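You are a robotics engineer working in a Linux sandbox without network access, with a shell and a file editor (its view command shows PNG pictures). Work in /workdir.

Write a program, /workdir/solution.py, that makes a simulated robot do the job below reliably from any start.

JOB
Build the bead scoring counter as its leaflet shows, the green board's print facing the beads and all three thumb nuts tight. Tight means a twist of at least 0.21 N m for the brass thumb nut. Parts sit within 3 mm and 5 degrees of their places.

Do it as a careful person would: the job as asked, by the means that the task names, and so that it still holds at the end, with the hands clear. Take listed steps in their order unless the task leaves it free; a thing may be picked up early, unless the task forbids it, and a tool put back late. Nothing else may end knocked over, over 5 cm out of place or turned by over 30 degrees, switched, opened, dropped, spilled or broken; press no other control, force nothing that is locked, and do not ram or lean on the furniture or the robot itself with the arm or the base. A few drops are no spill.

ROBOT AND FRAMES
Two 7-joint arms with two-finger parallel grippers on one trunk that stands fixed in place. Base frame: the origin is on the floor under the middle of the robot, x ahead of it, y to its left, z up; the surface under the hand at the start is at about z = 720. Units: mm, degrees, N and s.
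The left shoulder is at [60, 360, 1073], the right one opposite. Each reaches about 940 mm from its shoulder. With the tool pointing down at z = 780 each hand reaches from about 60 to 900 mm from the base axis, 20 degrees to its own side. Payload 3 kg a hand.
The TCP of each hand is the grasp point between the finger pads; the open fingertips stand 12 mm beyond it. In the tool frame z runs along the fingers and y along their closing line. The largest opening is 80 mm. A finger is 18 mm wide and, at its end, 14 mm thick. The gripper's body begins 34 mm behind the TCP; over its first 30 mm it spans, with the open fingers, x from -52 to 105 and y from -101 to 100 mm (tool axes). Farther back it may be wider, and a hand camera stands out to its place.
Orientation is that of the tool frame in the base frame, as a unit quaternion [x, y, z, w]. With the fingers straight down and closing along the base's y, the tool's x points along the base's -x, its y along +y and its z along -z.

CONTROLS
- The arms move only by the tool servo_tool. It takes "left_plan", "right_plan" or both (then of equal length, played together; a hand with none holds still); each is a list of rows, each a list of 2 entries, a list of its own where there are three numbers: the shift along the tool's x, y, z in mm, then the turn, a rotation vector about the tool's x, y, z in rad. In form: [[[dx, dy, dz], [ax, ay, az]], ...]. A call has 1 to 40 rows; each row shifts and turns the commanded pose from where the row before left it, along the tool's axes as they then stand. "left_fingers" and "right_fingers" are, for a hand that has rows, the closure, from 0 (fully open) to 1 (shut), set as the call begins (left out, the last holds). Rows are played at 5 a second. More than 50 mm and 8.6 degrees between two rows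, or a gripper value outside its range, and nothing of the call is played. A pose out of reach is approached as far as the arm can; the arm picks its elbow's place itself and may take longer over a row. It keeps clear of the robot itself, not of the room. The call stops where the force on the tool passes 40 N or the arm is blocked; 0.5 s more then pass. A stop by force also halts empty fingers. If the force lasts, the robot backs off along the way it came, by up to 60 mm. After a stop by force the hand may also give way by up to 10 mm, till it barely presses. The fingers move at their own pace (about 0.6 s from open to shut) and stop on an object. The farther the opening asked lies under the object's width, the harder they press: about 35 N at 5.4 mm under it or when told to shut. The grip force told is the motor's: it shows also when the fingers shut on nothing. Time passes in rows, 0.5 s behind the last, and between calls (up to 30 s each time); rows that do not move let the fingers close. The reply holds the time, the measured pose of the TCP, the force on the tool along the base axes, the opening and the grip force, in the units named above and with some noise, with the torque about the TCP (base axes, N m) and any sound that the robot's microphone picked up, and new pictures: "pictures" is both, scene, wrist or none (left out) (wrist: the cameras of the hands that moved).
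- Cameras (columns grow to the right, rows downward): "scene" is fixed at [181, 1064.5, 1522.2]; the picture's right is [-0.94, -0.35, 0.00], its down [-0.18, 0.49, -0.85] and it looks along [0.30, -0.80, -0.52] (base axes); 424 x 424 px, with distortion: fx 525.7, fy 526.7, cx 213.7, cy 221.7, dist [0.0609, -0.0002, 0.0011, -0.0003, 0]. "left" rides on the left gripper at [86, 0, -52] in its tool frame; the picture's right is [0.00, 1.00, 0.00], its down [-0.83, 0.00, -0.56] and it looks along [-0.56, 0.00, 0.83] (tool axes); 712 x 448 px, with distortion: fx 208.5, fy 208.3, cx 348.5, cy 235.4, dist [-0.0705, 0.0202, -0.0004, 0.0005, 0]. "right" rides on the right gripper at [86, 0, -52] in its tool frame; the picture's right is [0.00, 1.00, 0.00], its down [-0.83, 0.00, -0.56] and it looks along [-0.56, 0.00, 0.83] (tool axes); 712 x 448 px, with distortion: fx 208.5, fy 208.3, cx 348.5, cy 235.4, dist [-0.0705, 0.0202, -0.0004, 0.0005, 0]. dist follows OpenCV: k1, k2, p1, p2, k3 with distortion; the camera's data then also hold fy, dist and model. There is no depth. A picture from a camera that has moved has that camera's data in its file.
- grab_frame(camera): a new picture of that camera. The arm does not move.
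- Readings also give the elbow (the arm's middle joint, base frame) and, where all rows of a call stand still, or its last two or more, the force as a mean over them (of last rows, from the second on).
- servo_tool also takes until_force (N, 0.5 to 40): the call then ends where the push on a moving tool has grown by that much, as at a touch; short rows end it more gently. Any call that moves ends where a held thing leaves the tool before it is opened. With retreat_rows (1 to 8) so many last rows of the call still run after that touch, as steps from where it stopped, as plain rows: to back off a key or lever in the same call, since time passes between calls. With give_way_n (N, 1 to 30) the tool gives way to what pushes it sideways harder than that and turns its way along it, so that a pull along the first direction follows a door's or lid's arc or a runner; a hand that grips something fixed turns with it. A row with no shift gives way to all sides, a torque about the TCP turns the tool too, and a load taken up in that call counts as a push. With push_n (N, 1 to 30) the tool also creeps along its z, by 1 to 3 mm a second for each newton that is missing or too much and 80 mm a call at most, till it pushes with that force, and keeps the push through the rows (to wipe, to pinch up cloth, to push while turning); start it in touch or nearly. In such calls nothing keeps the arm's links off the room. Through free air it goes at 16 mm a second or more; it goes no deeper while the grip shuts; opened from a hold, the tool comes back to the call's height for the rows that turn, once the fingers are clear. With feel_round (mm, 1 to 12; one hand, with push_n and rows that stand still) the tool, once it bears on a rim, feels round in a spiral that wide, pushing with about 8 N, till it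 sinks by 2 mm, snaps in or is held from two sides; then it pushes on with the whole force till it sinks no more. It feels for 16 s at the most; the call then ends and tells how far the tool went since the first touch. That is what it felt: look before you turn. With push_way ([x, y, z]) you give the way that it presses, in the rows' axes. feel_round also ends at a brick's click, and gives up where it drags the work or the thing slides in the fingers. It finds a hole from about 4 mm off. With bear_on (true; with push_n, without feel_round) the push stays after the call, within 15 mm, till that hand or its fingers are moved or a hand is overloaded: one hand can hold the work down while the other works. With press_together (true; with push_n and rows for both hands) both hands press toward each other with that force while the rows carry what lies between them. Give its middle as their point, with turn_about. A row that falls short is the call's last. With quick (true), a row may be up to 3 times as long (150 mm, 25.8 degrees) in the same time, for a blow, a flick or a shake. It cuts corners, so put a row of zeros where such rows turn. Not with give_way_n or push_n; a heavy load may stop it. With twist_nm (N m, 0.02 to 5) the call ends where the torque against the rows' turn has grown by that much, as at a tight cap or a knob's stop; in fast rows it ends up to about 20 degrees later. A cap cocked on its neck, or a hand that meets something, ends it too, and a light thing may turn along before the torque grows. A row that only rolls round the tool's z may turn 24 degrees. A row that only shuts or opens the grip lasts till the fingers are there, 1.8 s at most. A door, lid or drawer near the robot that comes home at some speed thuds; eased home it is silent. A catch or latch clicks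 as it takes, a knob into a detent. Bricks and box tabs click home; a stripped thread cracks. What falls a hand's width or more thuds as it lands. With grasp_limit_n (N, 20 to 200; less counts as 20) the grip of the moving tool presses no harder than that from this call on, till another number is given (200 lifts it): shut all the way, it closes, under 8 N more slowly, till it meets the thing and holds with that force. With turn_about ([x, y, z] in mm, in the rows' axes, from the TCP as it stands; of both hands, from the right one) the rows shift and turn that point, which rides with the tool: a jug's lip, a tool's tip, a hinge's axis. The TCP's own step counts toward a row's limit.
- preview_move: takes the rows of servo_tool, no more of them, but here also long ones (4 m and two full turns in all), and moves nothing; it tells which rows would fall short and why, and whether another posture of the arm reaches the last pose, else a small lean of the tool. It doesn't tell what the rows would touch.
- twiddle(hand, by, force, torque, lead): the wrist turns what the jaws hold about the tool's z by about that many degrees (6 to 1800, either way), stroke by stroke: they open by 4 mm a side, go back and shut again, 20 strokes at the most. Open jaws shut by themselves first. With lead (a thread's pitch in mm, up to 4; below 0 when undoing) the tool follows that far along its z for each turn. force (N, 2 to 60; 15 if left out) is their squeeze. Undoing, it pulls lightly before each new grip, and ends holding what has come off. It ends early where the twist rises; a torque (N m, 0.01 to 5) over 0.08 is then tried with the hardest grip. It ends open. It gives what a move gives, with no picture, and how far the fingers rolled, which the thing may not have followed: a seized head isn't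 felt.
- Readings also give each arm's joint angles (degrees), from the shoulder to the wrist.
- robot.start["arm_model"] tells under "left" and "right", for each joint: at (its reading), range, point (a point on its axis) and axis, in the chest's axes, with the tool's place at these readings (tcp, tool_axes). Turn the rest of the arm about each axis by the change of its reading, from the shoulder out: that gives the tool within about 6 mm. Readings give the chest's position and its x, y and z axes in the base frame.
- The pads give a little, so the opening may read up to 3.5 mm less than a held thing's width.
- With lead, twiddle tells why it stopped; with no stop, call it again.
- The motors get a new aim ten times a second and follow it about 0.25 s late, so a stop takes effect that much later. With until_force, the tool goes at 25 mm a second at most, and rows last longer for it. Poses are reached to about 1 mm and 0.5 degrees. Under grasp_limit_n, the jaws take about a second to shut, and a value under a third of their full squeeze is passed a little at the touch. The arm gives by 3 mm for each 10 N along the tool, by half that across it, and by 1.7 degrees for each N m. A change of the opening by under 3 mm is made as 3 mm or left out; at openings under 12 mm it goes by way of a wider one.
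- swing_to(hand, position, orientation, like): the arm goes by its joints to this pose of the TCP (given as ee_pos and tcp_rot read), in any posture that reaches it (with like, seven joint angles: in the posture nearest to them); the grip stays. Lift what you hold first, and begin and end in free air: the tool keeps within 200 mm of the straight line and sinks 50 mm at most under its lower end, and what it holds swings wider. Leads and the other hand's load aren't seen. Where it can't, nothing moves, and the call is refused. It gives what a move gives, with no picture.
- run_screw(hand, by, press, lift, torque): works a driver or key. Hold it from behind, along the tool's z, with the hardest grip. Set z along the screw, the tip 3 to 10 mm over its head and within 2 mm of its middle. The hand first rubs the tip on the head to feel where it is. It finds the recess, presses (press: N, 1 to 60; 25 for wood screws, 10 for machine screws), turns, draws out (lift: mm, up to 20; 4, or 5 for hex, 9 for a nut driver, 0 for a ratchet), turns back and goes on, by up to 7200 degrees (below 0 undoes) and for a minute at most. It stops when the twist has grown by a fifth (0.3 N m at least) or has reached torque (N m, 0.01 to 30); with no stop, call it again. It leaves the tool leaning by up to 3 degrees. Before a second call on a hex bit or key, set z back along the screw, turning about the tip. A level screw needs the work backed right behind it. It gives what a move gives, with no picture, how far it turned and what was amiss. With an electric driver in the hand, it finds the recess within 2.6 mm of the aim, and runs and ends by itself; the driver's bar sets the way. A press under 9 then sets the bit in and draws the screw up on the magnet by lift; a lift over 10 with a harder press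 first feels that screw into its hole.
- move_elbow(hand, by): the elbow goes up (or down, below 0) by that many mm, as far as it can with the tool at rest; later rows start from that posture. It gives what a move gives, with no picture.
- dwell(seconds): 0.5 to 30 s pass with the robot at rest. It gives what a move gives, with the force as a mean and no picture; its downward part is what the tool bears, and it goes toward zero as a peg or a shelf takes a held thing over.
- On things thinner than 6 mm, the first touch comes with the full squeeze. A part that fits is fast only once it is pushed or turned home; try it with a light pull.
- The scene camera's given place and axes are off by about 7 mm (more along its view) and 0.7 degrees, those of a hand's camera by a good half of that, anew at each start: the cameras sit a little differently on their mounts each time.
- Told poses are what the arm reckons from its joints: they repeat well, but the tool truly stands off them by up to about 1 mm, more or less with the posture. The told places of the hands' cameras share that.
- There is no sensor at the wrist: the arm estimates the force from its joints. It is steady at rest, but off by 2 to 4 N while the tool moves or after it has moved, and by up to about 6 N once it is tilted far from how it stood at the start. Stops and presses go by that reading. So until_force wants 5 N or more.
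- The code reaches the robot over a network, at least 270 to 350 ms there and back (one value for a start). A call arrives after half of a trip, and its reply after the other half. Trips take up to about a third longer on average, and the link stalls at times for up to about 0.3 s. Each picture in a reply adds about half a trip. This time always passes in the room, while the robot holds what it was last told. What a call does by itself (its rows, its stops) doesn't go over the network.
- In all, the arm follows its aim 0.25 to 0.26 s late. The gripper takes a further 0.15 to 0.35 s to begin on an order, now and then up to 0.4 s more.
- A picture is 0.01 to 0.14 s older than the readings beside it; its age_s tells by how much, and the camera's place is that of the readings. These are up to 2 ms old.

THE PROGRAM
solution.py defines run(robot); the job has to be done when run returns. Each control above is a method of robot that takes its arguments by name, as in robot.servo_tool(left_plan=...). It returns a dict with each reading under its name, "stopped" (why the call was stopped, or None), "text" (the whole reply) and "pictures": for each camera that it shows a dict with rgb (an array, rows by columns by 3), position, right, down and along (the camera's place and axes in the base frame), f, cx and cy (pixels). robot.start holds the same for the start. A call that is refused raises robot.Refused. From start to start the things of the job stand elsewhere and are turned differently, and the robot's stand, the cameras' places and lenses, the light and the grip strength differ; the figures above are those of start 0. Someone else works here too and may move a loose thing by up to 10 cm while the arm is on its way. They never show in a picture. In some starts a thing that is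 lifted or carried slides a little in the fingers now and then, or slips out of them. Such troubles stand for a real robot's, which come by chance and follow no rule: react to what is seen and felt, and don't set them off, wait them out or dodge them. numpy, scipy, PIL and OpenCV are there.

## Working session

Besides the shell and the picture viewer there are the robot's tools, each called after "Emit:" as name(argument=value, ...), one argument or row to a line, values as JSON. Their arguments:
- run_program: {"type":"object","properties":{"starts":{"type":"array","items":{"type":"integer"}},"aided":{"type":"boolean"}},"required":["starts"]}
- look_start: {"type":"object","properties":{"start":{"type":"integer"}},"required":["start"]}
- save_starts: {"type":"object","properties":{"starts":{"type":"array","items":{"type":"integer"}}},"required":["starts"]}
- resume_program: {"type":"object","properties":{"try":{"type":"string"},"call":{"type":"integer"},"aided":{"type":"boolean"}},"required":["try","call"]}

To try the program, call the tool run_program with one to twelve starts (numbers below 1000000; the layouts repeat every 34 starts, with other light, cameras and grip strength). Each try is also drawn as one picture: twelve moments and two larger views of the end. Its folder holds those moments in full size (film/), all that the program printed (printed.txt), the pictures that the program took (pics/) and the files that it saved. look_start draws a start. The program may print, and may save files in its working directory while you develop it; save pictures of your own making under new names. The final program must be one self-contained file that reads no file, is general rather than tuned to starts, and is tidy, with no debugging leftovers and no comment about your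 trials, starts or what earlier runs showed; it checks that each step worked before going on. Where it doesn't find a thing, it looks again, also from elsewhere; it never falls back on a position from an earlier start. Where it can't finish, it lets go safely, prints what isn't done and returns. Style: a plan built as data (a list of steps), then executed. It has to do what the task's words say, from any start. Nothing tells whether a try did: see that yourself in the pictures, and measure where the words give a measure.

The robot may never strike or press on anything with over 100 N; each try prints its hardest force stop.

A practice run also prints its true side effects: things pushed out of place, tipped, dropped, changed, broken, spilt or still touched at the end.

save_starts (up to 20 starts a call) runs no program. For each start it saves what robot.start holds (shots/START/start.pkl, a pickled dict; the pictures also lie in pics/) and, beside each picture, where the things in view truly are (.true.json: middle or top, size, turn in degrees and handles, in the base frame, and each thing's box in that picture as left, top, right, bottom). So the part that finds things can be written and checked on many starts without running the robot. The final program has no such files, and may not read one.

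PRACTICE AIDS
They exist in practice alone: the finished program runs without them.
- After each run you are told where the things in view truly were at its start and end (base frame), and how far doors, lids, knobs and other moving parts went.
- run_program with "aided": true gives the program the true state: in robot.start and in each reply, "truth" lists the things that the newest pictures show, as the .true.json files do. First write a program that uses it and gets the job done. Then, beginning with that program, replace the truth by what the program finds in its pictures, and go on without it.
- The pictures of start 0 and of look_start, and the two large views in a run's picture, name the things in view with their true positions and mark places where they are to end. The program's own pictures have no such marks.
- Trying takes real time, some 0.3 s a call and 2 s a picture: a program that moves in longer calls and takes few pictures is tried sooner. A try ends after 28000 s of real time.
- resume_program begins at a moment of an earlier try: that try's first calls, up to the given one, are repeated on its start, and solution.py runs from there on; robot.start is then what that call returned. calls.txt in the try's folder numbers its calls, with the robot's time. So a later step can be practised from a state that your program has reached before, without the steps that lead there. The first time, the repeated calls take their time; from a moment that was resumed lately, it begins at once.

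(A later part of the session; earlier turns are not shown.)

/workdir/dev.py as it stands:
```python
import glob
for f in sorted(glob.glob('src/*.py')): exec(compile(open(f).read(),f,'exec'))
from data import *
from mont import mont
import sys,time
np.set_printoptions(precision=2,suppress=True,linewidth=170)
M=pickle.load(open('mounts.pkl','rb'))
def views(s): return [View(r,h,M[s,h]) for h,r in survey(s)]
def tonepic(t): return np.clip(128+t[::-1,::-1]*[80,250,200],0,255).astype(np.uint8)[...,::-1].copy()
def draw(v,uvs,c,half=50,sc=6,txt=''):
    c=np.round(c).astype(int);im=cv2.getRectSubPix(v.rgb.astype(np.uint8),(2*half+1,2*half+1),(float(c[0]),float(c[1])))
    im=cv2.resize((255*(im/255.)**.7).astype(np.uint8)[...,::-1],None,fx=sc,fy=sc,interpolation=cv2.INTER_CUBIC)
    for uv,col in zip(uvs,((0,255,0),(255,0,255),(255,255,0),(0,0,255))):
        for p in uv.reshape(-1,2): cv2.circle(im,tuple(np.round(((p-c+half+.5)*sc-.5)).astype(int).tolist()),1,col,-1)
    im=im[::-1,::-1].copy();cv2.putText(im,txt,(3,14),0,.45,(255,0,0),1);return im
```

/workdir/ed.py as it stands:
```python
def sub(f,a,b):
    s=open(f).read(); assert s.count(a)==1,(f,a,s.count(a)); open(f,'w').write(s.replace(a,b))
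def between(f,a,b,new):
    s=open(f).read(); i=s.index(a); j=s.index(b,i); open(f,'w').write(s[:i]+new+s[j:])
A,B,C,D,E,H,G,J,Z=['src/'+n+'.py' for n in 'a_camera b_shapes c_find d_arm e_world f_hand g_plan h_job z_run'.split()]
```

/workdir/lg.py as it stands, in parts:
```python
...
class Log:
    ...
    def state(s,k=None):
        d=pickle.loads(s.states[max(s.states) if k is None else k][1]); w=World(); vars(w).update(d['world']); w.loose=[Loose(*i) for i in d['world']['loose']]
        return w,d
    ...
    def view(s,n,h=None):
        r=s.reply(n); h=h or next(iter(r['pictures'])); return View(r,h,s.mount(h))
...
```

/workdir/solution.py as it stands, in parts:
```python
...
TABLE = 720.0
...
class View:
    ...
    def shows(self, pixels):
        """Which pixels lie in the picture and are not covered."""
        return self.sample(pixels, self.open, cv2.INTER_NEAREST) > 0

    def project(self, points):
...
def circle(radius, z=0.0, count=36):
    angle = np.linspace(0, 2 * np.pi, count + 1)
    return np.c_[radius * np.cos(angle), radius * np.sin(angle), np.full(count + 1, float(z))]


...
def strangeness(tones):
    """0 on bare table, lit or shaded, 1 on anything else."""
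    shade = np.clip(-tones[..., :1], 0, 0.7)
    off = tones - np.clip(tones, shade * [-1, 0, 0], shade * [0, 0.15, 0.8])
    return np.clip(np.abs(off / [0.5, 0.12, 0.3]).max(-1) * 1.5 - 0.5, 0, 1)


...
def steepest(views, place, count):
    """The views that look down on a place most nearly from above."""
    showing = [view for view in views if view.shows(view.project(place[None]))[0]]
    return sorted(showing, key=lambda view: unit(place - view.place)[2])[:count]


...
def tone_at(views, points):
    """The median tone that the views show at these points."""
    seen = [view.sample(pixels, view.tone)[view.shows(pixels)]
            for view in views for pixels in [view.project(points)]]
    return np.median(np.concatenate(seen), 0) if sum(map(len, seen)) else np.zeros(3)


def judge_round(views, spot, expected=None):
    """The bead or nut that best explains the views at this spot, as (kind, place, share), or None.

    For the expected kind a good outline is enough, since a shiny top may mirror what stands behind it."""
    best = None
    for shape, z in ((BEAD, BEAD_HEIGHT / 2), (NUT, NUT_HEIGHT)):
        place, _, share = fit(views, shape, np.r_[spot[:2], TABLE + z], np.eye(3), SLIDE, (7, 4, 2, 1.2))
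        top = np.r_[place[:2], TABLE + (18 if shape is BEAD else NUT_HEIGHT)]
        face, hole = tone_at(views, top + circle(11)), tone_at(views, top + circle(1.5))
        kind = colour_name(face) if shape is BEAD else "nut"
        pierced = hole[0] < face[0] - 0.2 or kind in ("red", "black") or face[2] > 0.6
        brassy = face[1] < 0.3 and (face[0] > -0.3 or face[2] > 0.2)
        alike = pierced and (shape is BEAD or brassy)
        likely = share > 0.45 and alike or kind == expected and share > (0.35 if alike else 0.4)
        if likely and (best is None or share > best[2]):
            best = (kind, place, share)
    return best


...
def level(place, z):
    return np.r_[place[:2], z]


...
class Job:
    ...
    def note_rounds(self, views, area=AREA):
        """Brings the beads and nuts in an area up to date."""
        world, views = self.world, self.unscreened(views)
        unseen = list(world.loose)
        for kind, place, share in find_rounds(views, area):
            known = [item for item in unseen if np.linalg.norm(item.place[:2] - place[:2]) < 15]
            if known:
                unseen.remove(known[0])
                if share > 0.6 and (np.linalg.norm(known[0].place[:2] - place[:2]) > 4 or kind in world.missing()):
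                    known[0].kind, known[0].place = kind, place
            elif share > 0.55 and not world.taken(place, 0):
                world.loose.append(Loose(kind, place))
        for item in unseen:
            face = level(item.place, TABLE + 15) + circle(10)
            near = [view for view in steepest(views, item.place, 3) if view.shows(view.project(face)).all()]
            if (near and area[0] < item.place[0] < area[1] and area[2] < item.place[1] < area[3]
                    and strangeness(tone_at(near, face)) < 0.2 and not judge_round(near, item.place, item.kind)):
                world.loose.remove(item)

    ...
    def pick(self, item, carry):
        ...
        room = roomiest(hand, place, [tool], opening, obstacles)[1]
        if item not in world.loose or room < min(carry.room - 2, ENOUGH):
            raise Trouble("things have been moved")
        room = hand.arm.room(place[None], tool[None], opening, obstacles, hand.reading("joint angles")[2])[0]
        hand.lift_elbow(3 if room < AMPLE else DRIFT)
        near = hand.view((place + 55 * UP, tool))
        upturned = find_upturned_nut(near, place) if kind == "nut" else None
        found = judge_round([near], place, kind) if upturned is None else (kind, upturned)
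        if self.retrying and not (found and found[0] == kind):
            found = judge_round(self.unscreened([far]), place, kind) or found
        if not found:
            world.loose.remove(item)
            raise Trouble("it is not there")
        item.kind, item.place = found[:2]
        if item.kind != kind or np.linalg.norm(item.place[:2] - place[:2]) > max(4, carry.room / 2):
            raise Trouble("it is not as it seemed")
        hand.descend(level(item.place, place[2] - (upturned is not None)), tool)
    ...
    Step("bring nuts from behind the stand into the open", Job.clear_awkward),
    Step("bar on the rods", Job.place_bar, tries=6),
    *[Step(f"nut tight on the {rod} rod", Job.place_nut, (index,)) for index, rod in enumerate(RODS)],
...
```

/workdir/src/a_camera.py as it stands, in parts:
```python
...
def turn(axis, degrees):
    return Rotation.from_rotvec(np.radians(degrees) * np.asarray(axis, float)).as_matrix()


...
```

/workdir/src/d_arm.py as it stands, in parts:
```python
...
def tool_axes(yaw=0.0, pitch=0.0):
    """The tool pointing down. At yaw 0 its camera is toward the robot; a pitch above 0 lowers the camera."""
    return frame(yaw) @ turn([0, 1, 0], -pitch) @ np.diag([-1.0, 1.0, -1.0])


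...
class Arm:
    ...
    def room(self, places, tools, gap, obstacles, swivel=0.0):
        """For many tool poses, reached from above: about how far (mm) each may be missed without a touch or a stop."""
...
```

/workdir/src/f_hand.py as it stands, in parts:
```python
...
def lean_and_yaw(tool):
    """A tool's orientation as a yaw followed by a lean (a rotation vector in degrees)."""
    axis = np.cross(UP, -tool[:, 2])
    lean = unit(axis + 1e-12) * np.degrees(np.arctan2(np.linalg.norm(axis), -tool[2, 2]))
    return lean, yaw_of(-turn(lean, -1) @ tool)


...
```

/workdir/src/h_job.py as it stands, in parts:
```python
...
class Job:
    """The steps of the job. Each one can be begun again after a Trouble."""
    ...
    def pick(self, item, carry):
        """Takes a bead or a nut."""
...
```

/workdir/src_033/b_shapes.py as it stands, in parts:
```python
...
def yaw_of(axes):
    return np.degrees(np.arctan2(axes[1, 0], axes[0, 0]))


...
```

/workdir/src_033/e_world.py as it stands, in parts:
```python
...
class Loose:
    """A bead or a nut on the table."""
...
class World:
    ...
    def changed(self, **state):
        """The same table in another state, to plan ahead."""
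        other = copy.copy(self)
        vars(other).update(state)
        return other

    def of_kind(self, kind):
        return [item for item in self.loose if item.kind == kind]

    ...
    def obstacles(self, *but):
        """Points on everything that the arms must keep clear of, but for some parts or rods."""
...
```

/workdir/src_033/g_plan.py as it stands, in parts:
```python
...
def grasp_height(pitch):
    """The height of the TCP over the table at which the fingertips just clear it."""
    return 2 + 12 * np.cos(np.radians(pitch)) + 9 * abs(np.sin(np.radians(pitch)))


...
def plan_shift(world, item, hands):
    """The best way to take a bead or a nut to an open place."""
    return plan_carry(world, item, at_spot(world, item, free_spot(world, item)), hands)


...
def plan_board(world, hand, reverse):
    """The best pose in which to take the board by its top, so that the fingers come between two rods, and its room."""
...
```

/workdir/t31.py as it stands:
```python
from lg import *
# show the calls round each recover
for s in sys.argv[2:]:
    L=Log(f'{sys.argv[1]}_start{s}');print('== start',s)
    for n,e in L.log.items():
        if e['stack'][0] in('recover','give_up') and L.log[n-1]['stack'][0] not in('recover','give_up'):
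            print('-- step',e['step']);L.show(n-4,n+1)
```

```bash
cd /workdir && python t31.py 035 1053 1047 1036 | grep -v "recover/withdraw" | cut -c1-200
```

```text
== start 1053
-- step 20
292 990 place_bar/fetch_bar/take_bar/view r [ 481.1 -158.5  803.6] gap 73.9 F [-1.1, -0.3, 0.8] T [0.21, -0.03, 0.04] PIC 
293 994 place_bar/fetch_bar/take_bar/descend r [ 481.3 -158.9  734.3] gap 73.9 F [-0.9, 0.0, 0.5] T [0.05, -0.01, 0.08]  
294 996 place_bar/fetch_bar/take_bar/grip r [ 481.3 -159.   733.9] gap 58.0 F [-1.1, 0.0, 0.7] T [0.07, 0.01, 0.05]  
295 998 place_bar/put_over_tips r [ 480.5 -159.   821.4] gap 0.0 F [-0.2, -1.4, -0.4] T [0.24, 0.13, -0.05]  stopped in row 4 (right hand): the held thing left
== start 1047
-- step 3
93 359 thread_bead/release l [648.7  74.8 887.4] gap 44.1 F [0.2, -1.0, 0.3] T [0.32, 0.1, 0.27]  
94 362 ead_bead/shows_bead/<genexpr>/<genexpr>/view l [558.2  73.2 984.3] gap 44.1 F [0.2, -1.1, 0.1] T [0.32, 0.11, 0.01] PIC 
95 367 thread_bead/fetch/pick/view l [622.6 337.6 984.3] gap 49.9 F [0.0, -2.5, 0.1] T [0.48, 0.08, 0.07] PIC 
96 371 thread_bead/fetch/pick/view l [622.9 337.4 788.7] gap 49.9 F [0.0, -0.2, -0.1] T [0.02, 0.01, 0.3] PIC 
-- step 20
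301 964 place_bar/fetch_bar/take_bar/view r [ 702.8 -218.7  803.6] gap 74.5 F [0.4, 0.9, -1.7] T [-0.18, -0.11, 0.1] PIC 
302 968 place_bar/fetch_bar/take_bar/descend r [ 702.2 -218.8  734. ] gap 74.5 F [-0.2, 1.1, -0.7] T [-0.26, -0.06, 0.19]  
303 970 place_bar/fetch_bar/take_bar/grip r [ 702.1 -218.9  733.7] gap 57.7 F [0.3, 1.5, -1.0] T [-0.29, -0.04, 0.16]  
304 972 place_bar/put_over_tips r [ 702.3 -219.1  815.2] gap 0.0 F [-0.5, 0.0, -2.8] T [-0.07, -0.27, 0.03]  stopped in row 4 (right hand): the held thing left
-- step 20
334 1058 place_bar/fetch_bar/take_bar/view r [ 701.  -218.1  803.9] gap 73.7 F [-1.2, 1.6, 0.8] T [-0.06, -0.23, 0.07] PIC 
335 1062 place_bar/fetch_bar/take_bar/descend r [ 701.2 -217.8  733.2] gap 73.7 F [-0.8, 1.5, -0.2] T [-0.14, -0.16, 0.27]  
336 1064 place_bar/fetch_bar/take_bar/grip r [ 701.3 -218.8  733.3] gap 57.7 F [-1.0, 1.9, 0.1] T [-0.29, -0.15, 0.22]  
337 1067 place_bar/put_over_tips r [ 700.5 -217.9  957.8] gap 5.5 F [-1.6, 1.4, -1.4] T [-0.21, -0.29, 0.0]  stopped in row 10 (right hand): the held thing lef
== start 1036
-- step 5
123 420 thread_bead/fetch/pick/view l [779.3  71.  790.3] gap 49.8 F [-0.9, 1.3, 0.0] T [-0.18, -0.03, -0.15] PIC 
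124 423 thread_bead/fetch/pick/descend l [779.3  71.8 735.5] gap 49.8 F [-0.5, -0.5, 1.4] T [0.09, -0.02, 0.02]  
125 425 thread_bead/fetch/pick/grip l [779.3  71.8 735.6] gap 33.9 F [-0.5, -0.4, 1.4] T [0.09, -0.03, 0.02]  
126 427 thread_bead/put_over_tips l [779.1  71.3 865.1] gap 3.6 F [0.1, -1.7, -0.3] T [0.26, -0.12, -0.18]  stopped in row 4 (left hand): the held thing left 
-- step 6
204 658 thread_bead/fetch/pick/view r [ 513.4 -176.5  789.2] gap 50.4 F [0.4, -0.4, 1.3] T [0.26, 0.05, 0.17] PIC 
205 662 thread_bead/fetch/pick/descend r [ 513.1 -175.9  734.7] gap 50.4 F [0.2, -1.5, 1.3] T [0.35, 0.2, 0.18]  
206 663 thread_bead/fetch/pick/grip r [ 512.8 -176.2  733.9] gap 34.8 F [0.6, -0.8, 1.4] T [0.32, 0.1, 0.1]  
207 665 thread_bead/put_over_tips r [ 512.7 -175.5  882.4] gap 0.0 F [0.7, -0.2, 1.3] T [0.19, 0.2, 0.01]  stopped in row 5 (right hand): the held thing left
-- step 6
234 750 thread_bead/fetch/pick/view l [580.4 -73.9 789.4] gap 50.1 F [-1.1, -0.6, -2.2] T [0.02, -0.1, -0.15] PIC 
235 753 thread_bead/fetch/pick/descend l [580.4 -74.4 733.7] gap 50.1 F [0.5, -0.2, -1.5] T [-0.11, 0.13, -0.08]  
236 755 thread_bead/fetch/pick/grip l [580.3 -74.4 733.8] gap 0.0 F [0.6, -0.2, -1.5] T [-0.09, 0.14, -0.08]  
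237 756 thread_bead/fetch/pick/grip l [580.3 -74.4 733.8] gap 50.1 F [0.6, -0.2, -1.6] T [-0.07, 0.14, -0.08]  
-- step 6
246 771 thread_bead/fetch/pick/view l [580.5 -73.6 984.3] gap 50.1 F [-0.8, -1.4, -1.7] T [0.17, 0.02, -0.17] PIC 
-- step 6
256 788 thread_bead/fetch/pick/view l [401.3 -79.7 788.9] gap 50.1 F [-0.7, -2.8, -0.3] T [0.33, 0.02, -0.21] PIC 
257 791 thread_bead/fetch/pick/descend l [400.6 -80.1 733.7] gap 50.1 F [-0.4, -1.1, -1.0] T [-0.12, -0.05, -0.19]  
258 793 thread_bead/fetch/pick/grip l [400.7 -80.1 733.9] gap 35.4 F [-0.7, -1.0, -1.1] T [-0.16, -0.03, -0.16]  
259 795 thread_bead/put_over_tips l [399.8 -80.1 919.5] gap 0.0 F [-1.6, -1.6, 0.2] T [0.21, 0.09, -0.34]  stopped in row 6 (left hand): the held thing left 
-- step 12
361 1086 thread_bead/fetch/pick/view l [615.6 262.4 789.5] gap 50.1 F [-0.5, -0.2, -1.0] T [-0.17, 0.04, -0.12] PIC 
362 1089 thread_bead/fetch/pick/descend l [615.4 262.3 734.4] gap 50.1 F [-1.3, -2.4, 0.0] T [0.14, -0.02, 0.12]  
363 1091 thread_bead/fetch/pick/grip l [615.1 262.2 734.2] gap 34.5 F [-1.3, -2.4, 0.0] T [0.17, -0.02, 0.13]  
364 1094 thread_bead/put_over_tips l [631.  193.4 984.8] gap 0.0 F [-0.9, -2.8, 1.0] T [0.16, 0.2, -0.18]  stopped in row 11 (left hand): the held thing left
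```

```bash
cd /workdir && cat > e20.py <<'EOF'
from ed import *
sub(C,"""def judge_round(views""",'''def shows_bare(views, spot):
    """Whether bare table is to be seen where the top of a bead or a nut would be."""
    face = level(spot, TABLE + 15) + circle(10)
    views = [view for view in views if view.shows(view.project(face)).all()]
    return bool(views) and strangeness(tone_at(views, face)) < 0.2


def judge_round(views''')
sub(J,"""            face = level(item.place, TABLE + 15) + circle(10)
            near = [view for view in steepest(views, item.place, 3) if view.shows(view.project(face)).all()]
            if (near and area[0] < item.place[0] < area[1] and area[2] < item.place[1] < area[3]
                    and strangeness(tone_at(near, face)) < 0.2 and not judge_round(near, item.place, item.kind)):
""","""            near = steepest(views, item.place, 3)
            if (area[0] < item.place[0] < area[1] and area[2] < item.place[1] < area[3]
                    and shows_bare(near, item.place) and not judge_round(near, item.place, item.kind)):
""")
sub(J,"        if self.retrying and not (found and found[0] == kind):","        if self.retrying and not (found and found[0] == kind) and not shows_bare([near], place):")
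sub(Z,"Job.place_bar, tries=6","Job.place_bar")
EOF
python e20.py && python - <<'EOF'
from lg import *
for run,n in (('035_start1036',234),('035_start1008',138),('035_start1047',96),('031_start100',323),('035_start1036',123),('035_start1036',204)):
    L=Log(run);v=L.view(n);print(run,n,shows_bare([v],v.tcp),judge_round([v],v.tcp))
EOF
cat src/*.py > solution.py && awk 'length>120{print FILENAME": "FNR": "length}' solution.py; python -c "import solution; print(len(solution.PLAN))" && cp -r src src_036; python -c "print([(s,s%34) for s in (2006,2009,2012,2015,2018,2021,2024,2027,2030,2033,2036,2039)])"
```

```text
035_start1036 234 True None
035_start1008 138 True None
035_start1047 96 True None
031_start100 323 False None
035_start1036 123 False ('white', array([779.74,  70.97, 730.  ]), 0.7079277038574219)
035_start1036 204 False ('yellow', array([ 513.48, -175.38,  730.  ]), 0.7400000095367432)
26
[(2006, 0), (2009, 3), (2012, 6), (2015, 9), (2018, 12), (2021, 15), (2024, 18), (2027, 21), (2030, 24), (2033, 27), (2036, 30), (2039, 33)]
```

Emit:
run_program(
  starts=[2006,2007,2008,2009,2010,2011,2012,2013,2014,2015],
)

```text
start 2006: the program ran to its end; ended at 1639 s after 529 calls; force stops 0; side effects: none; picture: runs/036_start2006/film.png
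truly, at the start (base frame, mm): white score bead middle [602.0, 223.0, 730.0], turned 18.0 degrees; white score bead middle [438.0, 64.0, 730.0], turned -150.0 degrees; white score bead middle [780.0, 88.0, 730.0], turned -118.0 degrees; white score bead middle [750.0, 1.0, 730.0], turned -81.0 degrees; black score bead middle [548.0, 147.0, 730.0], turned -44.0 degrees; yellow score bead middle [571.0, -113.0, 730.0], turned 28.0 degrees; yellow score bead middle [722.0, -75.0, 730.0], turned -163.0 degrees; yellow score bead middle [485.0, 161.0, 730.0], turned -172.0 degrees; yellow score bead middle [668.0, 239.0, 730.0], turned 15.0 degrees; black score bead middle [539.0, -8.0, 730.0], turned 22.0 degrees; red score bead middle [858.0, 298.0, 730.0], turned -164.0 degrees; red score bead middle [777.0, 193.0, 730.0], turned -141.0 degrees; red score bead middle [448.0, -163.0, 730.0], turned -84.0 degrees; red score bead middle [668.0, 162.0, 730.0], turned 43.0 degrees; black score bead middle [785.0, 317.0, 730.0], turned 65.0 degrees; green back board middle [773.0, -231.0, 803.0], turned -89.0 degrees
truly, at the end (base frame, mm): white score bead middle [651.0, 74.0, 750.0], turned 18.0 degrees; white score bead middle [651.0, 74.0, 770.0], turned -150.0 degrees; white score bead middle [651.0, 73.0, 810.0], turned -128.0 degrees; white score bead middle [651.0, 73.0, 790.0], turned 114.0 degrees; black score bead middle [649.0, 12.0, 830.0], turned -47.0 degrees; yellow score bead middle [650.0, 12.0, 770.0], turned 25.0 degrees; yellow score bead middle [650.0, 12.0, 810.0], turned 79.0 degrees; yellow score bead middle [649.0, 12.0, 750.0], turned -173.0 degrees; yellow score bead middle [649.0, 12.0, 790.0], turned 14.0 degrees; black score bead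 middle [649.0, -50.0, 830.0], turned -9.0 degrees; red score bead middle [650.0, -51.0, 770.0], turned -25.0 degrees; red score bead middle [650.0, -50.0, 810.0], turned -180.0 degrees; red score bead middle [649.0, -50.0, 750.0], turned -84.0 degrees; red score bead middle [649.0, -51.0, 790.0], turned -177.0 degrees; black score bead middle [651.0, 74.0, 830.0], turned 65.0 degrees; green back board middle [673.0, 11.0, 804.0], turned -90.0 degrees
yellow bead 4 on the middle rod: it has slipped out of the fingers
nut tight on the right rod: it is not there
The counter is built.

start 2007: the program ran to its end; ended at 1414 s after 482 calls; force stops 0; side effects: none; picture: runs/036_start2007/film.png
truly, at the start (base frame, mm): white score bead middle [764.0, -166.0, 730.0], turned -102.0 degrees; white score bead middle [592.0, 54.0, 730.0], turned -70.0 degrees; white score bead middle [656.0, 124.0, 730.0], turned 88.0 degrees; white score bead middle [796.0, 160.0, 730.0], turned 40.0 degrees; black score bead middle [516.0, -139.0, 730.0], turned -153.0 degrees; yellow score bead middle [701.0, -163.0, 730.0], turned 48.0 degrees; yellow score bead middle [462.0, -383.0, 730.0], turned -43.0 degrees; yellow score bead middle [527.0, 29.0, 730.0], turned 168.0 degrees; yellow score bead middle [687.0, -67.0, 730.0], turned -34.0 degrees; black score bead middle [457.0, -21.0, 730.0], turned -35.0 degrees; red score bead middle [684.0, 1.0, 730.0], turned 82.0 degrees; red score bead middle [380.0, 161.0, 730.0], turned -76.0 degrees; red score bead middle [539.0, -356.0, 730.0], turned 3.0 degrees; red score bead middle [338.0, -15.0, 730.0], turned 88.0 degrees; black score bead middle [764.0, -34.0, 730.0], turned -148.0 degrees;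 green back board middle [769.0, -367.0, 803.0], turned -79.0 degrees
truly, at the end (base frame, mm): white score bead middle [600.0, -76.0, 810.0], turned -131.0 degrees; white score bead middle [601.0, -76.0, 750.0], turned -73.0 degrees; white score bead middle [600.0, -76.0, 770.0], turned 43.0 degrees; white score bead middle [600.0, -76.0, 790.0], turned 8.0 degrees; black score bead middle [599.0, -200.0, 830.0], turned -44.0 degrees; yellow score bead middle [600.0, -139.0, 790.0], turned 85.0 degrees; yellow score bead middle [599.0, -138.0, 770.0], turned -50.0 degrees; yellow score bead middle [600.0, -139.0, 750.0], turned 138.0 degrees; yellow score bead middle [600.0, -138.0, 810.0], turned -12.0 degrees; black score bead middle [600.0, -76.0, 830.0], turned -35.0 degrees; red score bead middle [599.0, -201.0, 810.0], turned 107.0 degrees; red score bead middle [599.0, -201.0, 790.0], turned -79.0 degrees; red score bead middle [600.0, -200.0, 770.0], turned -5.0 degrees; red score bead middle [599.0, -200.0, 750.0], turned 88.0 degrees; black score bead middle [600.0, -138.0, 830.0], turned -138.0 degrees; green back board middle [623.0, -139.0, 804.0], turned -90.0 degrees
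white bead 1 on the left rod: it is not there
red bead 4 on the right rod: it has slipped out of the fingers
nut tight on the left rod: it has slipped out of the fingers
nut tight on the left rod: the nut lay upside down
The counter is built.

start 2008: the program ran to its end; ended at 1118 s after 395 calls; force stops 0; side effects: none; picture: runs/036_start2008/film.png
truly, at the start (base frame, mm): white score bead middle [631.0, 133.0, 730.0], turned -102.0 degrees; white score bead middle [522.0, 158.0, 730.0], turned 115.0 degrees; white score bead middle [745.0, -106.0, 730.0], turned 150.0 degrees; white score bead middle [773.0, 85.0, 730.0], turned -83.0 degrees; black score bead middle [419.0, 19.0, 730.0], turned -61.0 degrees; yellow score bead middle [681.0, -82.0, 730.0], turned -157.0 degrees; yellow score bead middle [358.0, -237.0, 730.0], turned 126.0 degrees; yellow score bead middle [365.0, 211.0, 730.0], turned 85.0 degrees; yellow score bead middle [674.0, 70.0, 730.0], turned 2.0 degrees; black score bead middle [461.0, -160.0, 730.0], turned -124.0 degrees; red score bead middle [512.0, 17.0, 730.0], turned 160.0 degrees; red score bead middle [752.0, 182.0, 730.0], turned -133.0 degrees; red score bead middle [483.0, -224.0, 730.0], turned 141.0 degrees; red score bead middle [745.0, 24.0, 730.0], turned 21.0 degrees; black score bead middle [377.0, 94.0, 730.0], turned -129.0 degrees; green back board middle [759.0, -280.0, 803.0], turned -94.0 degrees
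truly, at the end (base frame, mm): white score bead middle [600.0, 23.0, 770.0], turned -166.0 degrees; white score bead middle [600.0, 23.0, 750.0], turned 114.0 degrees; white score bead middle [600.0, 24.0, 790.0], turned -114.0 degrees; white score bead middle [600.0, 23.0, 810.0], turned -52.0 degrees; black score bead middle [601.0, -100.0, 830.0], turned -60.0 degrees; yellow score bead middle [600.0, -38.0, 790.0], turned -153.0 degrees; yellow score bead middle [600.0, -39.0, 770.0], turned 126.0 degrees; yellow score bead middle [600.0, -38.0, 750.0], turned 85.0 degrees; yellow score bead middle [600.0, -38.0, 810.0], turned 3.0 degrees; black score bead middle [600.0, -38.0, 830.0], turned -124.0 degrees; red score bead middle [600.0, -101.0, 770.0], turned -171.0 degrees; red score bead middle [600.0, -101.0, 790.0], turned -136.0 degrees; red score bead middle [600.0, -101.0, 750.0], turned 134.0 degrees; red score bead middle [600.0, -100.0, 810.0], turned -29.0 degrees; black score bead middle [600.0, 23.0, 830.0], turned -130.0 degrees; green back board middle [624.0, -39.0, 804.0], turned -90.0 degrees
The counter is built.

start 2009: the program ran to its end; ended at 1316 s after 450 calls; force stops 0; side effects: none; picture: runs/036_start2009/film.png
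truly, at the start (base frame, mm): white score bead middle [617.0, 92.0, 730.0], turned 2.0 degrees; white score bead middle [465.0, -179.0, 730.0], turned 6.0 degrees; white score bead middle [683.0, -117.0, 730.0], turned 36.0 degrees; white score bead middle [358.0, -100.0, 730.0], turned -118.0 degrees; black score bead middle [700.0, -37.0, 730.0], turned -128.0 degrees; yellow score bead middle [766.0, -89.0, 730.0], turned -173.0 degrees; yellow score bead middle [333.0, -194.0, 730.0], turned 92.0 degrees; yellow score bead middle [337.0, 135.0, 730.0], turned -126.0 degrees; yellow score bead middle [689.0, 224.0, 730.0], turned 85.0 degrees; black score bead middle [616.0, 160.0, 730.0], turned 178.0 degrees; red score bead middle [799.0, 145.0, 730.0], turned -98.0 degrees; red score bead middle [359.0, 56.0, 730.0], turned -65.0 degrees; red score bead middle [415.0, -289.0, 730.0], turned 175.0 degrees; red score bead middle [703.0, 55.0, 730.0], turned -104.0 degrees; black score bead middle [427.0, 6.0, 730.0], turned -48.0 degrees; green back board middle [772.0, -312.0, 803.0], turned -80.0 degrees
truly, at the end (base frame, mm): white score bead middle [601.0, -26.0, 770.0], turned 3.0 degrees; white score bead middle [601.0, -26.0, 750.0], turned 5.0 degrees; white score bead middle [600.0, -26.0, 810.0], turned 175.0 degrees; white score bead middle [600.0, -26.0, 790.0], turned -118.0 degrees; black score bead middle [599.0, -151.0, 830.0], turned 43.0 degrees; yellow score bead middle [600.0, -89.0, 810.0], turned -165.0 degrees; yellow score bead middle [601.0, -89.0, 790.0], turned -45.0 degrees; yellow score bead middle [601.0, -88.0, 750.0], turned -126.0 degrees; yellow score bead middle [600.0, -88.0, 770.0], turned 84.0 degrees; black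 score bead middle [601.0, -26.0, 830.0], turned 178.0 degrees; red score bead middle [599.0, -150.0, 810.0], turned -69.0 degrees; red score bead middle [599.0, -150.0, 790.0], turned -65.0 degrees; red score bead middle [600.0, -150.0, 750.0], turned 174.0 degrees; red score bead middle [599.0, -150.0, 770.0], turned -155.0 degrees; black score bead middle [600.0, -89.0, 830.0], turned -55.0 degrees; green back board middle [621.0, -88.0, 804.0], turned -90.0 degrees
white bead 4 on the left rod: it is not there
The counter is built.

start 2010: the program ran to its end; ended at 1217 s after 425 calls; force stops 0; side effects: none; picture: runs/036_start2010/film.png
truly, at the start (base frame, mm): white score bead middle [703.0, 82.0, 730.0], turned -15.0 degrees; white score bead middle [524.0, 82.0, 730.0], turned 118.0 degrees; white score bead middle [324.0, 181.0, 730.0], turned 80.0 degrees; white score bead middle [626.0, 203.0, 730.0], turned -51.0 degrees; black score bead middle [411.0, 290.0, 730.0], turned -135.0 degrees; yellow score bead middle [408.0, -46.0, 730.0], turned -129.0 degrees; yellow score bead middle [415.0, -135.0, 730.0], turned -124.0 degrees; yellow score bead middle [669.0, 289.0, 730.0], turned 89.0 degrees; yellow score bead middle [706.0, 212.0, 730.0], turned -46.0 degrees; black score bead middle [464.0, 189.0, 730.0], turned 67.0 degrees; red score bead middle [741.0, 290.0, 730.0], turned -80.0 degrees; red score bead middle [449.0, 108.0, 730.0], turned 63.0 degrees; red score bead middle [409.0, 45.0, 730.0], turned -102.0 degrees; red score bead middle [531.0, 171.0, 730.0], turned -155.0 degrees; black score bead middle [771.0, 58.0, 730.0], turned -111.0 degrees; green back board middle [725.0, -216.0, 803.0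], turned -83.0 degrees
truly, at the end (base frame, mm): white score bead middle [600.0, 74.0, 790.0], turned 104.0 degrees; white score bead middle [600.0, 74.0, 810.0], turned 87.0 degrees; white score bead middle [600.0, 74.0, 770.0], turned 80.0 degrees; white score bead middle [601.0, 74.0, 750.0], turned -168.0 degrees; black score bead middle [599.0, 11.0, 830.0], turned -136.0 degrees; yellow score bead middle [600.0, 11.0, 770.0], turned -127.0 degrees; yellow score bead middle [599.0, 12.0, 810.0], turned -124.0 degrees; yellow score bead middle [600.0, 11.0, 750.0], turned 89.0 degrees; yellow score bead middle [600.0, 12.0, 790.0], turned -44.0 degrees; black score bead middle [601.0, 74.0, 830.0], turned 70.0 degrees; red score bead middle [599.0, -51.0, 790.0], turned -80.0 degrees; red score bead middle [599.0, -51.0, 750.0], turned 83.0 degrees; red score bead middle [600.0, -51.0, 770.0], turned -102.0 degrees; red score bead middle [600.0, -50.0, 810.0], turned -154.0 degrees; black score bead middle [599.0, -50.0, 830.0], turned -133.0 degrees; green back board middle [621.0, 12.0, 804.0], turned -90.0 degrees
The counter is built.

start 2011: the program ran to its end; ended at 842 s after 236 calls; force stops 0; side effects: none; picture: runs/036_start2011/film.png
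truly, at the start (base frame, mm): white score bead middle [743.0, -80.0, 730.0], turned 146.0 degrees; white score bead middle [455.0, 233.0, 730.0], turned 174.0 degrees; white score bead middle [776.0, 131.0, 730.0], turned 19.0 degrees; white score bead middle [679.0, 72.0, 730.0], turned 96.0 degrees; black score bead middle [471.0, 29.0, 730.0], turned -114.0 degrees; yellow score bead middle [506.0, -155.0, 730.0], turned 1.0 degrees; yellow score bead middle [459.0, -233.0, 730.0], turned 45.0 degrees; yellow score bead middle [680.0, 156.0, 730.0], turned 15.0 degrees; yellow score bead middle [679.0, 9.0, 730.0], turned 52.0 degrees; black score bead middle [406.0, -21.0, 730.0], turned 37.0 degrees; red score bead middle [796.0, 226.0, 730.0], turned 14.0 degrees; red score bead middle [590.0, 97.0, 730.0], turned -50.0 degrees; red score bead middle [421.0, -336.0, 730.0], turned 70.0 degrees; red score bead middle [785.0, -215.0, 730.0], turned 125.0 degrees; black score bead middle [572.0, 228.0, 730.0], turned 119.0 degrees; green back board middle [707.0, -327.0, 803.0], turned -91.0 degrees
truly, at the end (base frame, mm): white score bead middle [600.0, -25.0, 750.0], turned 167.0 degrees; white score bead middle [600.0, -25.0, 810.0], turned 174.0 degrees; white score bead middle [600.0, -26.0, 790.0], turned 30.0 degrees; white score bead middle [600.0, -25.0, 770.0], turned 99.0 degrees; black score bead middle [471.0, 29.0, 730.0], turned -114.0 degrees; yellow score bead middle [600.0, -87.0, 750.0], turned -23.0 degrees; yellow score bead middle [599.0, -87.0, 790.0], turned 44.0 degrees; yellow score bead middle [600.0, -87.0, 770.0], turned 7.0 degrees; yellow score bead middle [600.0, -87.0, 810.0], turned 81.0 degrees; black score bead middle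 [406.0, -21.0, 730.0], turned 37.0 degrees; red score bead middle [599.0, -150.0, 790.0], turned 36.0 degrees; red score bead middle [600.0, -149.0, 770.0], turned -50.0 degrees; red score bead middle [600.0, -149.0, 750.0], turned 69.0 degrees; red score bead middle [782.0, -276.0, 730.0], turned 129.0 degrees; black score bead middle [572.0, 228.0, 730.0], turned 119.0 degrees; green back board middle [707.0, -327.0, 803.0], turned -91.0 degrees
red bead 4 on the right rod: it is not there
red bead 4 on the right rod: no hand gets at the red
red bead 4 on the right rod: no hand gets at the red
red bead 4 on the right rod: no hand gets at the red
red bead 4 on the right rod: no hand gets at the red
red bead 4 on the right rod: no hand gets at the red
red bead 4 on the right rod: no hand gets at the red
red bead 4 on the right rod: no hand gets at the red
Not done: red bead 4 on the right rod; black bead on the left rod; black bead on the middle rod; black bead on the right rod; bring awkward nuts into the open; board in the groove; bring nuts from behind the stand into the open; bar on the rods; nut tight on the left rod; nut tight on the middle rod; nut tight on the right rod; board upright; hands clear

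start 2012: the program ran to its end; ended at 1265 s after 432 calls; force stops 0; side effects: none; picture: runs/036_start2012/film.png
truly, at the start (base frame, mm): white score bead middle [589.0, 195.0, 730.0], turned 112.0 degrees; white score bead middle [376.0, -20.0, 730.0], turned 27.0 degrees; white score bead middle [686.0, 28.0, 730.0], turned -86.0 degrees; white score bead middle [529.0, 63.0, 730.0], turned 156.0 degrees; black score bead middle [657.0, 154.0, 730.0], turned -80.0 degrees; yellow score bead middle [515.0, -336.0, 730.0], turned 132.0 degrees; yellow score bead middle [527.0, -269.0, 730.0], turned -117.0 degrees; yellow score bead middle [668.0, -32.0, 730.0], turned 88.0 degrees; yellow score bead middle [709.0, 214.0, 730.0], turned 70.0 degrees; black score bead middle [451.0, -56.0, 730.0], turned -142.0 degrees; red score bead middle [782.0, 92.0, 730.0], turned -39.0 degrees; red score bead middle [415.0, 173.0, 730.0], turned 78.0 degrees; red score bead middle [535.0, -195.0, 730.0], turned 24.0 degrees; red score bead middle [760.0, 16.0, 730.0], turned -169.0 degrees; black score bead middle [517.0, 151.0, 730.0], turned -108.0 degrees; green back board middle [730.0, -270.0, 803.0], turned -83.0 degrees
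truly, at the end (base frame, mm): white score bead middle [600.0, 24.0, 750.0], turned 122.0 degrees; white score bead middle [600.0, 24.0, 770.0], turned 8.0 degrees; white score bead middle [600.0, 24.0, 810.0], turned -107.0 degrees; white score bead middle [600.0, 24.0, 790.0], turned 152.0 degrees; black score bead middle [600.0, 23.0, 830.0], turned -81.0 degrees; yellow score bead middle [600.0, -39.0, 790.0], turned -108.0 degrees; yellow score bead middle [600.0, -39.0, 770.0], turned -117.0 degrees; yellow score bead middle [601.0, -38.0, 810.0], turned -99.0 degrees; yellow score bead middle [600.0, -38.0, 750.0], turned 70.0 degrees; black score bead middle [600.0, -100.0, 830.0], turned -142.0 degrees; red score bead middle [600.0, -101.0, 810.0], turned -78.0 degrees; red score bead middle [600.0, -101.0, 770.0], turned 76.0 degrees; red score bead middle [600.0, -100.0, 750.0], turned 44.0 degrees; red score bead middle [600.0, -100.0, 790.0], turned 128.0 degrees; black score bead middle [601.0, -38.0, 830.0], turned -106.0 degrees; green back board middle [621.0, -39.0, 804.0], turned -90.0 degrees
white bead 2 on the left rod: it is not there
The counter is built.

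start 2013: the program ran to its end; ended at 1267 s after 429 calls; force stops 0; side effects: none; picture: runs/036_start2013/film.png
truly, at the start (base frame, mm): white score bead middle [505.0, 0.0, 730.0], turned -124.0 degrees; white score bead middle [615.0, -5.0, 730.0], turned 96.0 degrees; white score bead middle [490.0, 226.0, 730.0], turned 165.0 degrees; white score bead middle [722.0, 169.0, 730.0], turned 114.0 degrees; black score bead middle [761.0, 306.0, 730.0], turned -173.0 degrees; yellow score bead middle [849.0, -51.0, 730.0], turned -104.0 degrees; yellow score bead middle [543.0, -263.0, 730.0], turned 16.0 degrees; yellow score bead middle [553.0, 195.0, 730.0], turned 64.0 degrees; yellow score bead middle [781.0, 118.0, 730.0], turned 81.0 degrees; black score bead middle [577.0, 104.0, 730.0], turned 138.0 degrees; red score bead middle [416.0, 175.0, 730.0], turned 3.0 degrees; red score bead middle [598.0, 286.0, 730.0], turned -122.0 degrees; red score bead middle [606.0, -166.0, 730.0], turned -172.0 degrees; red score bead middle [833.0, 248.0, 730.0], turned -58.0 degrees; black score bead middle [712.0, 228.0, 730.0], turned 5.0 degrees; green back board middle [864.0, -215.0, 803.0], turned -75.0 degrees
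truly, at the end (base frame, mm): white score bead middle [700.0, 74.0, 770.0], turned -124.0 degrees; white score bead middle [700.0, 75.0, 750.0], turned 126.0 degrees; white score bead middle [700.0, 74.0, 810.0], turned 173.0 degrees; white score bead middle [700.0, 74.0, 790.0], turned 135.0 degrees; black score bead middle [701.0, 74.0, 830.0], turned -176.0 degrees; yellow score bead middle [700.0, 12.0, 770.0], turned -114.0 degrees; yellow score bead middle [700.0, 12.0, 790.0], turned 15.0 degrees; yellow score bead middle [701.0, 12.0, 750.0], turned 64.0 degrees; yellow score bead middle [700.0, 12.0, 810.0], turned -161.0 degrees; black score bead middle [699.0, 12.0, 830.0], turned 142.0 degrees; red score bead middle [700.0, -50.0, 810.0], turned 13.0 degrees; red score bead middle [699.0, -50.0, 790.0], turned -122.0 degrees; red score bead middle [699.0, -49.0, 750.0], turned -173.0 degrees; red score bead middle [700.0, -51.0, 770.0], turned 34.0 degrees; black score bead middle [699.0, -50.0, 830.0], turned 4.0 degrees; green back board middle [721.0, 12.0, 804.0], turned -90.0 degrees
The counter is built.

start 2014: the program ran to its end; ended at 1944 s after 714 calls; force stops 0; side effects: none; picture: runs/036_start2014/film.png
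truly, at the start (base frame, mm): white score bead middle [742.0, 296.0, 730.0], turned -12.0 degrees; white score bead middle [589.0, 179.0, 730.0], turned 170.0 degrees; white score bead middle [774.0, 207.0, 730.0], turned -106.0 degrees; white score bead middle [677.0, 207.0, 730.0], turned 21.0 degrees; black score bead middle [679.0, 117.0, 730.0], turned 69.0 degrees; yellow score bead middle [497.0, 77.0, 730.0], turned -87.0 degrees; yellow score bead middle [298.0, -164.0, 730.0], turned 24.0 degrees; yellow score bead middle [517.0, 8.0, 730.0], turned 137.0 degrees; yellow score bead middle [834.0, 289.0, 730.0], turned 106.0 degrees; black score bead middle [470.0, 186.0, 730.0], turned -156.0 degrees; red score bead middle [403.0, 309.0, 730.0], turned -86.0 degrees; red score bead middle [605.0, 294.0, 730.0], turned 44.0 degrees; red score bead middle [766.0, 132.0, 730.0], turned -110.0 degrees; red score bead middle [587.0, -130.0, 730.0], turned 58.0 degrees; black score bead middle [678.0, 300.0, 730.0], turned 50.0 degrees; green back board middle [738.0, -217.0, 803.0], turned -81.0 degrees
truly, at the end (base frame, mm): white score bead middle [600.0, 74.0, 810.0], turned -12.0 degrees; white score bead middle [600.0, 74.0, 790.0], turned 169.0 degrees; white score bead middle [600.0, 73.0, 770.0], turned -115.0 degrees; white score bead middle [600.0, 73.0, 750.0], turned 21.0 degrees; black score bead middle [600.0, -50.0, 830.0], turned -92.0 degrees; yellow score bead middle [601.0, 11.0, 790.0], turned -91.0 degrees; yellow score bead middle [601.0, 11.0, 810.0], turned 140.0 degrees; yellow score bead middle [600.0, 12.0, 750.0], turned 107.0 degrees; yellow score bead middle [600.0, 11.0, 770.0], turned 73.0 degrees; black score bead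 middle [601.0, 74.0, 830.0], turned -152.0 degrees; red score bead middle [600.0, -51.0, 770.0], turned -90.0 degrees; red score bead middle [600.0, -50.0, 750.0], turned 39.0 degrees; red score bead middle [600.0, -50.0, 790.0], turned 147.0 degrees; red score bead middle [600.0, -50.0, 810.0], turned 17.0 degrees; black score bead middle [601.0, 11.0, 830.0], turned 50.0 degrees; green back board middle [622.0, 11.0, 804.0], turned -90.0 degrees
yellow bead 1 on the middle rod: it is not there
bar on the rods: it has slipped out of the fingers
nut tight on the right rod: it has slipped out of the fingers
nut tight on the right rod: the nut lay upside down
nut tight on the right rod: it has slipped out of the fingers
The counter is built.

start 2015: the program ran to its end; ended at 1480 s after 513 calls; force stops 0; side effects: none; picture: runs/036_start2015/film.png
truly, at the start (base frame, mm): white score bead middle [841.0, -101.0, 730.0], turned 1.0 degrees; white score bead middle [575.0, -115.0, 730.0], turned 134.0 degrees; white score bead middle [686.0, 206.0, 730.0], turned 152.0 degrees; white score bead middle [419.0, 18.0, 730.0], turned 19.0 degrees; black score bead middle [635.0, 64.0, 730.0], turned -179.0 degrees; yellow score bead middle [569.0, 133.0, 730.0], turned -13.0 degrees; yellow score bead middle [468.0, -365.0, 730.0], turned -41.0 degrees; yellow score bead middle [506.0, -55.0, 730.0], turned 177.0 degrees; yellow score bead middle [799.0, 45.0, 730.0], turned -32.0 degrees; black score bead middle [716.0, 75.0, 730.0], turned -9.0 degrees; red score bead middle [518.0, 29.0, 730.0], turned 178.0 degrees; red score bead middle [618.0, 194.0, 730.0], turned -62.0 degrees; red score bead middle [769.0, -187.0, 730.0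], turned -144.0 degrees; red score bead middle [471.0, 184.0, 730.0], turned 21.0 degrees; black score bead middle [578.0, -198.0, 730.0], turned -84.0 degrees; green back board middle [786.0, -333.0, 803.0], turned -93.0 degrees
truly, at the end (base frame, mm): white score bead middle [651.0, -26.0, 770.0], turned 173.0 degrees; white score bead middle [651.0, -26.0, 790.0], turned 109.0 degrees; white score bead middle [651.0, -26.0, 810.0], turned 138.0 degrees; white score bead middle [651.0, -25.0, 750.0], turned 8.0 degrees; black score bead middle [651.0, -26.0, 830.0], turned 156.0 degrees; yellow score bead middle [650.0, -87.0, 750.0], turned -14.0 degrees; yellow score bead middle [650.0, -87.0, 790.0], turned -42.0 degrees; yellow score bead middle [650.0, -88.0, 770.0], turned 177.0 degrees; yellow score bead middle [650.0, -87.0, 810.0], turned 98.0 degrees; black score bead middle [650.0, -88.0, 830.0], turned 1.0 degrees; red score bead middle [649.0, -150.0, 750.0], turned 164.0 degrees; red score bead middle [649.0, -150.0, 770.0], turned -63.0 degrees; red score bead middle [649.0, -150.0, 810.0], turned 136.0 degrees; red score bead middle [649.0, -149.0, 790.0], turned 22.0 degrees; black score bead middle [649.0, -150.0, 830.0], turned -83.0 degrees; green back board middle [672.0, -88.0, 804.0], turned -90.0 degrees
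white bead 4 on the left rod: it has turned in the fingers
bar on the rods: it has slipped out of the fingers
The counter is built.
```

```bash
cd /workdir && cat src/*.py | cmp - solution.py && cmp solution.py runs/036_start2011/solution.py && echo same; ls runs/036_start2011/pics | tail -8; ls -d runs/*start5 runs/*start39 runs/*start73
```

```text
same
211_left.json
211_left.png
212_left.json
212_left.png
213_left.json
213_left.png
215_left.json
215_left.png
runs/013_start5
runs/018_start5
runs/020_start5
runs/025_start39
runs/029_start5
runs/031_start73
```

View /workdir/runs/036_start2011/film.png

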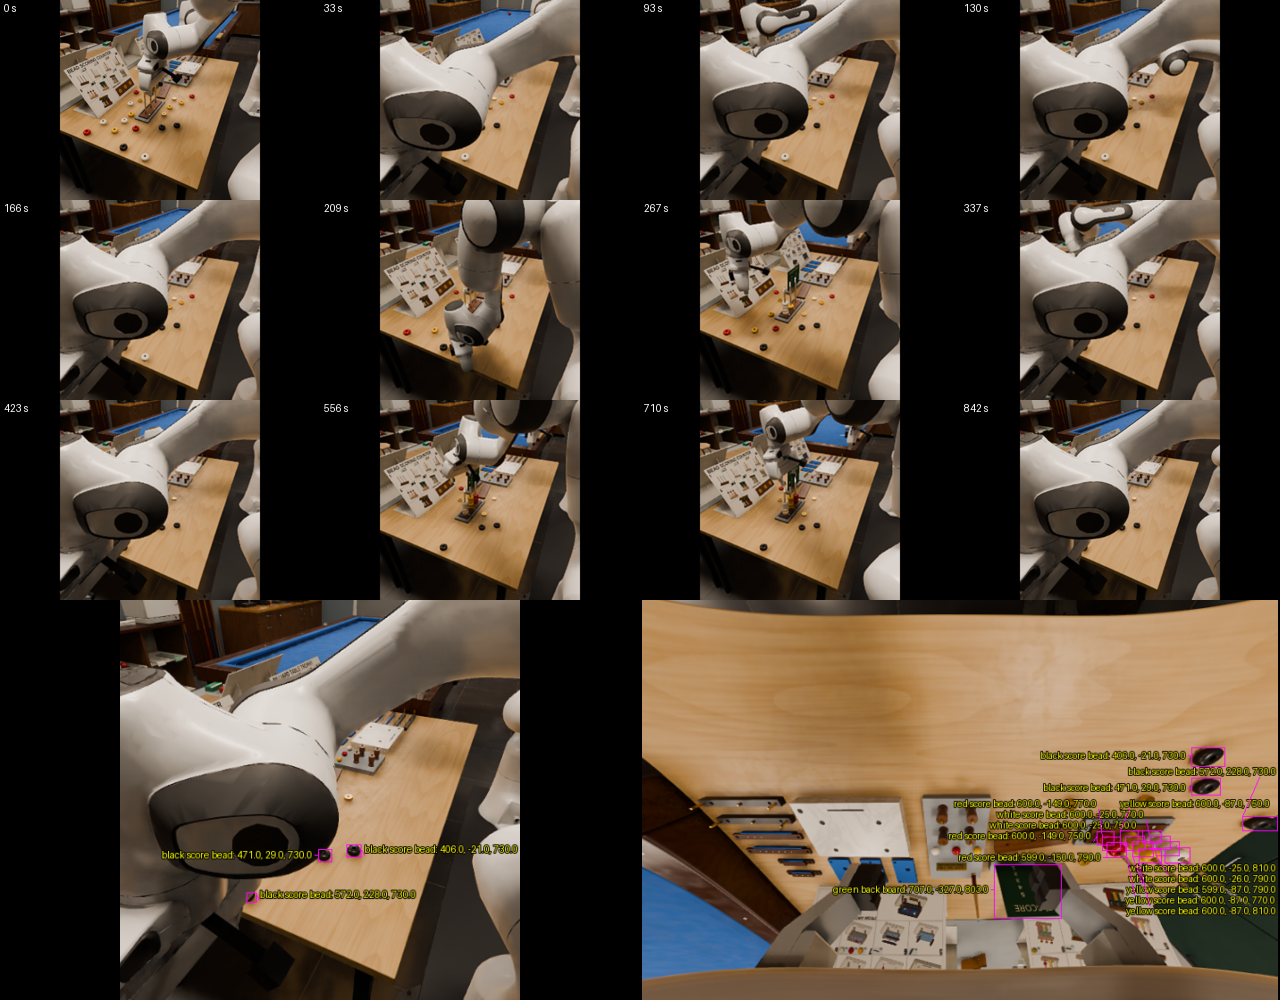

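```bash
cd /workdir && cat > t77.py <<'EOF'
from lg import *
L=Log('031_start73');w,_=L.state(1);job=Job(types.SimpleNamespace(start=L.start));job.world=w
it=Loose('red',np.array([782,-276,730.]));w.loose=w.of_kind('nut')+w.of_kind('black')+[it];w.stacks=[4,4,3]
print('leaflet',w.leaflet[0],yaw_of(w.leaflet[1]),'board',w.board[0],'bar',w.bar[0],[i.place for i in w.of_kind('nut')],w.clutter.min(0,initial=1e4),w.clutter.max(0,initial=-1e4))
for name,ww in (('as is',w),('no board',w.changed(board=None)),('no leaflet',w.changed(leaflet=None))):
    for h in job.hands:
        c=plan_shift(ww,it,[h]);print(name,h.name,round(c.room,1),c.pick and lean_and_yaw(c.pick[1]))
for h in job.hands: print(h.name,'board',plan_board(w,h,False)[1])
obs=w.obstacles(it)
for h in job.hands:
    opts=list(itertools.product(range(0,360,5),range(-50,41,5),(-20,-10,0,10,20)))
    r=h.arm.room(np.array([level(it.place,TABLE+grasp_height(p)+abs(ro)*.5) for y,p,ro in opts]),np.array([tool_axes(y,p)@turn([1,0,0],ro) for y,p,ro in opts]),50,obs)
    print(h.name,[(opts[k],round(r[k],1)) for k in np.argsort(-r)[:6]])
EOF
timeout 550 python t77.py
```

```text
leaflet [835.79 -98.49 722.  ] 1.928540189146474 board [ 703.49 -328.58  883.5 ] bar [ 621.88 -322.87  734.  ] [array([ 517.64, -256.68,  734.  ]), array([508.75, -77.61, 734.  ]), array([ 711.23, -143.97,  734.  ])] [ 496. -584.  735.] [ 764. -436.  890.]
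as is left -99.0 None
as is right 0.5 (array([-3.83,  3.21,  0.  ]), np.float64(49.999999999939185))
no board left -99.0 None
no board right 20.0 (array([0., 0., 0.]), np.float64(0.0))
no leaflet left -99.0 None
no leaflet right 20.0 (array([ 0., 10.,  0.]), np.float64(179.9999999999377))
left board -99.0
right board 20.0
left [((0, -50, -20), np.float64(-99.0)), ((0, -50, -10), np.float64(-99.0)), ((0, -50, 0), np.float64(-99.0)), ((0, -50, 10), np.float64(-99.0)), ((0, -50, 20), np.float64(-99.0)), ((0, -45, -20), np.float64(-99.0))]
right [((335, 5, 20), np.float64(4.7)), ((210, 0, -20), np.float64(4.6)), ((220, 5, -20), np.float64(4.3)), ((195, -5, -20), np.float64(4.1)), ((200, -5, -20), np.float64(3.8)), ((335, 0, 20), np.float64(3.7))]
```

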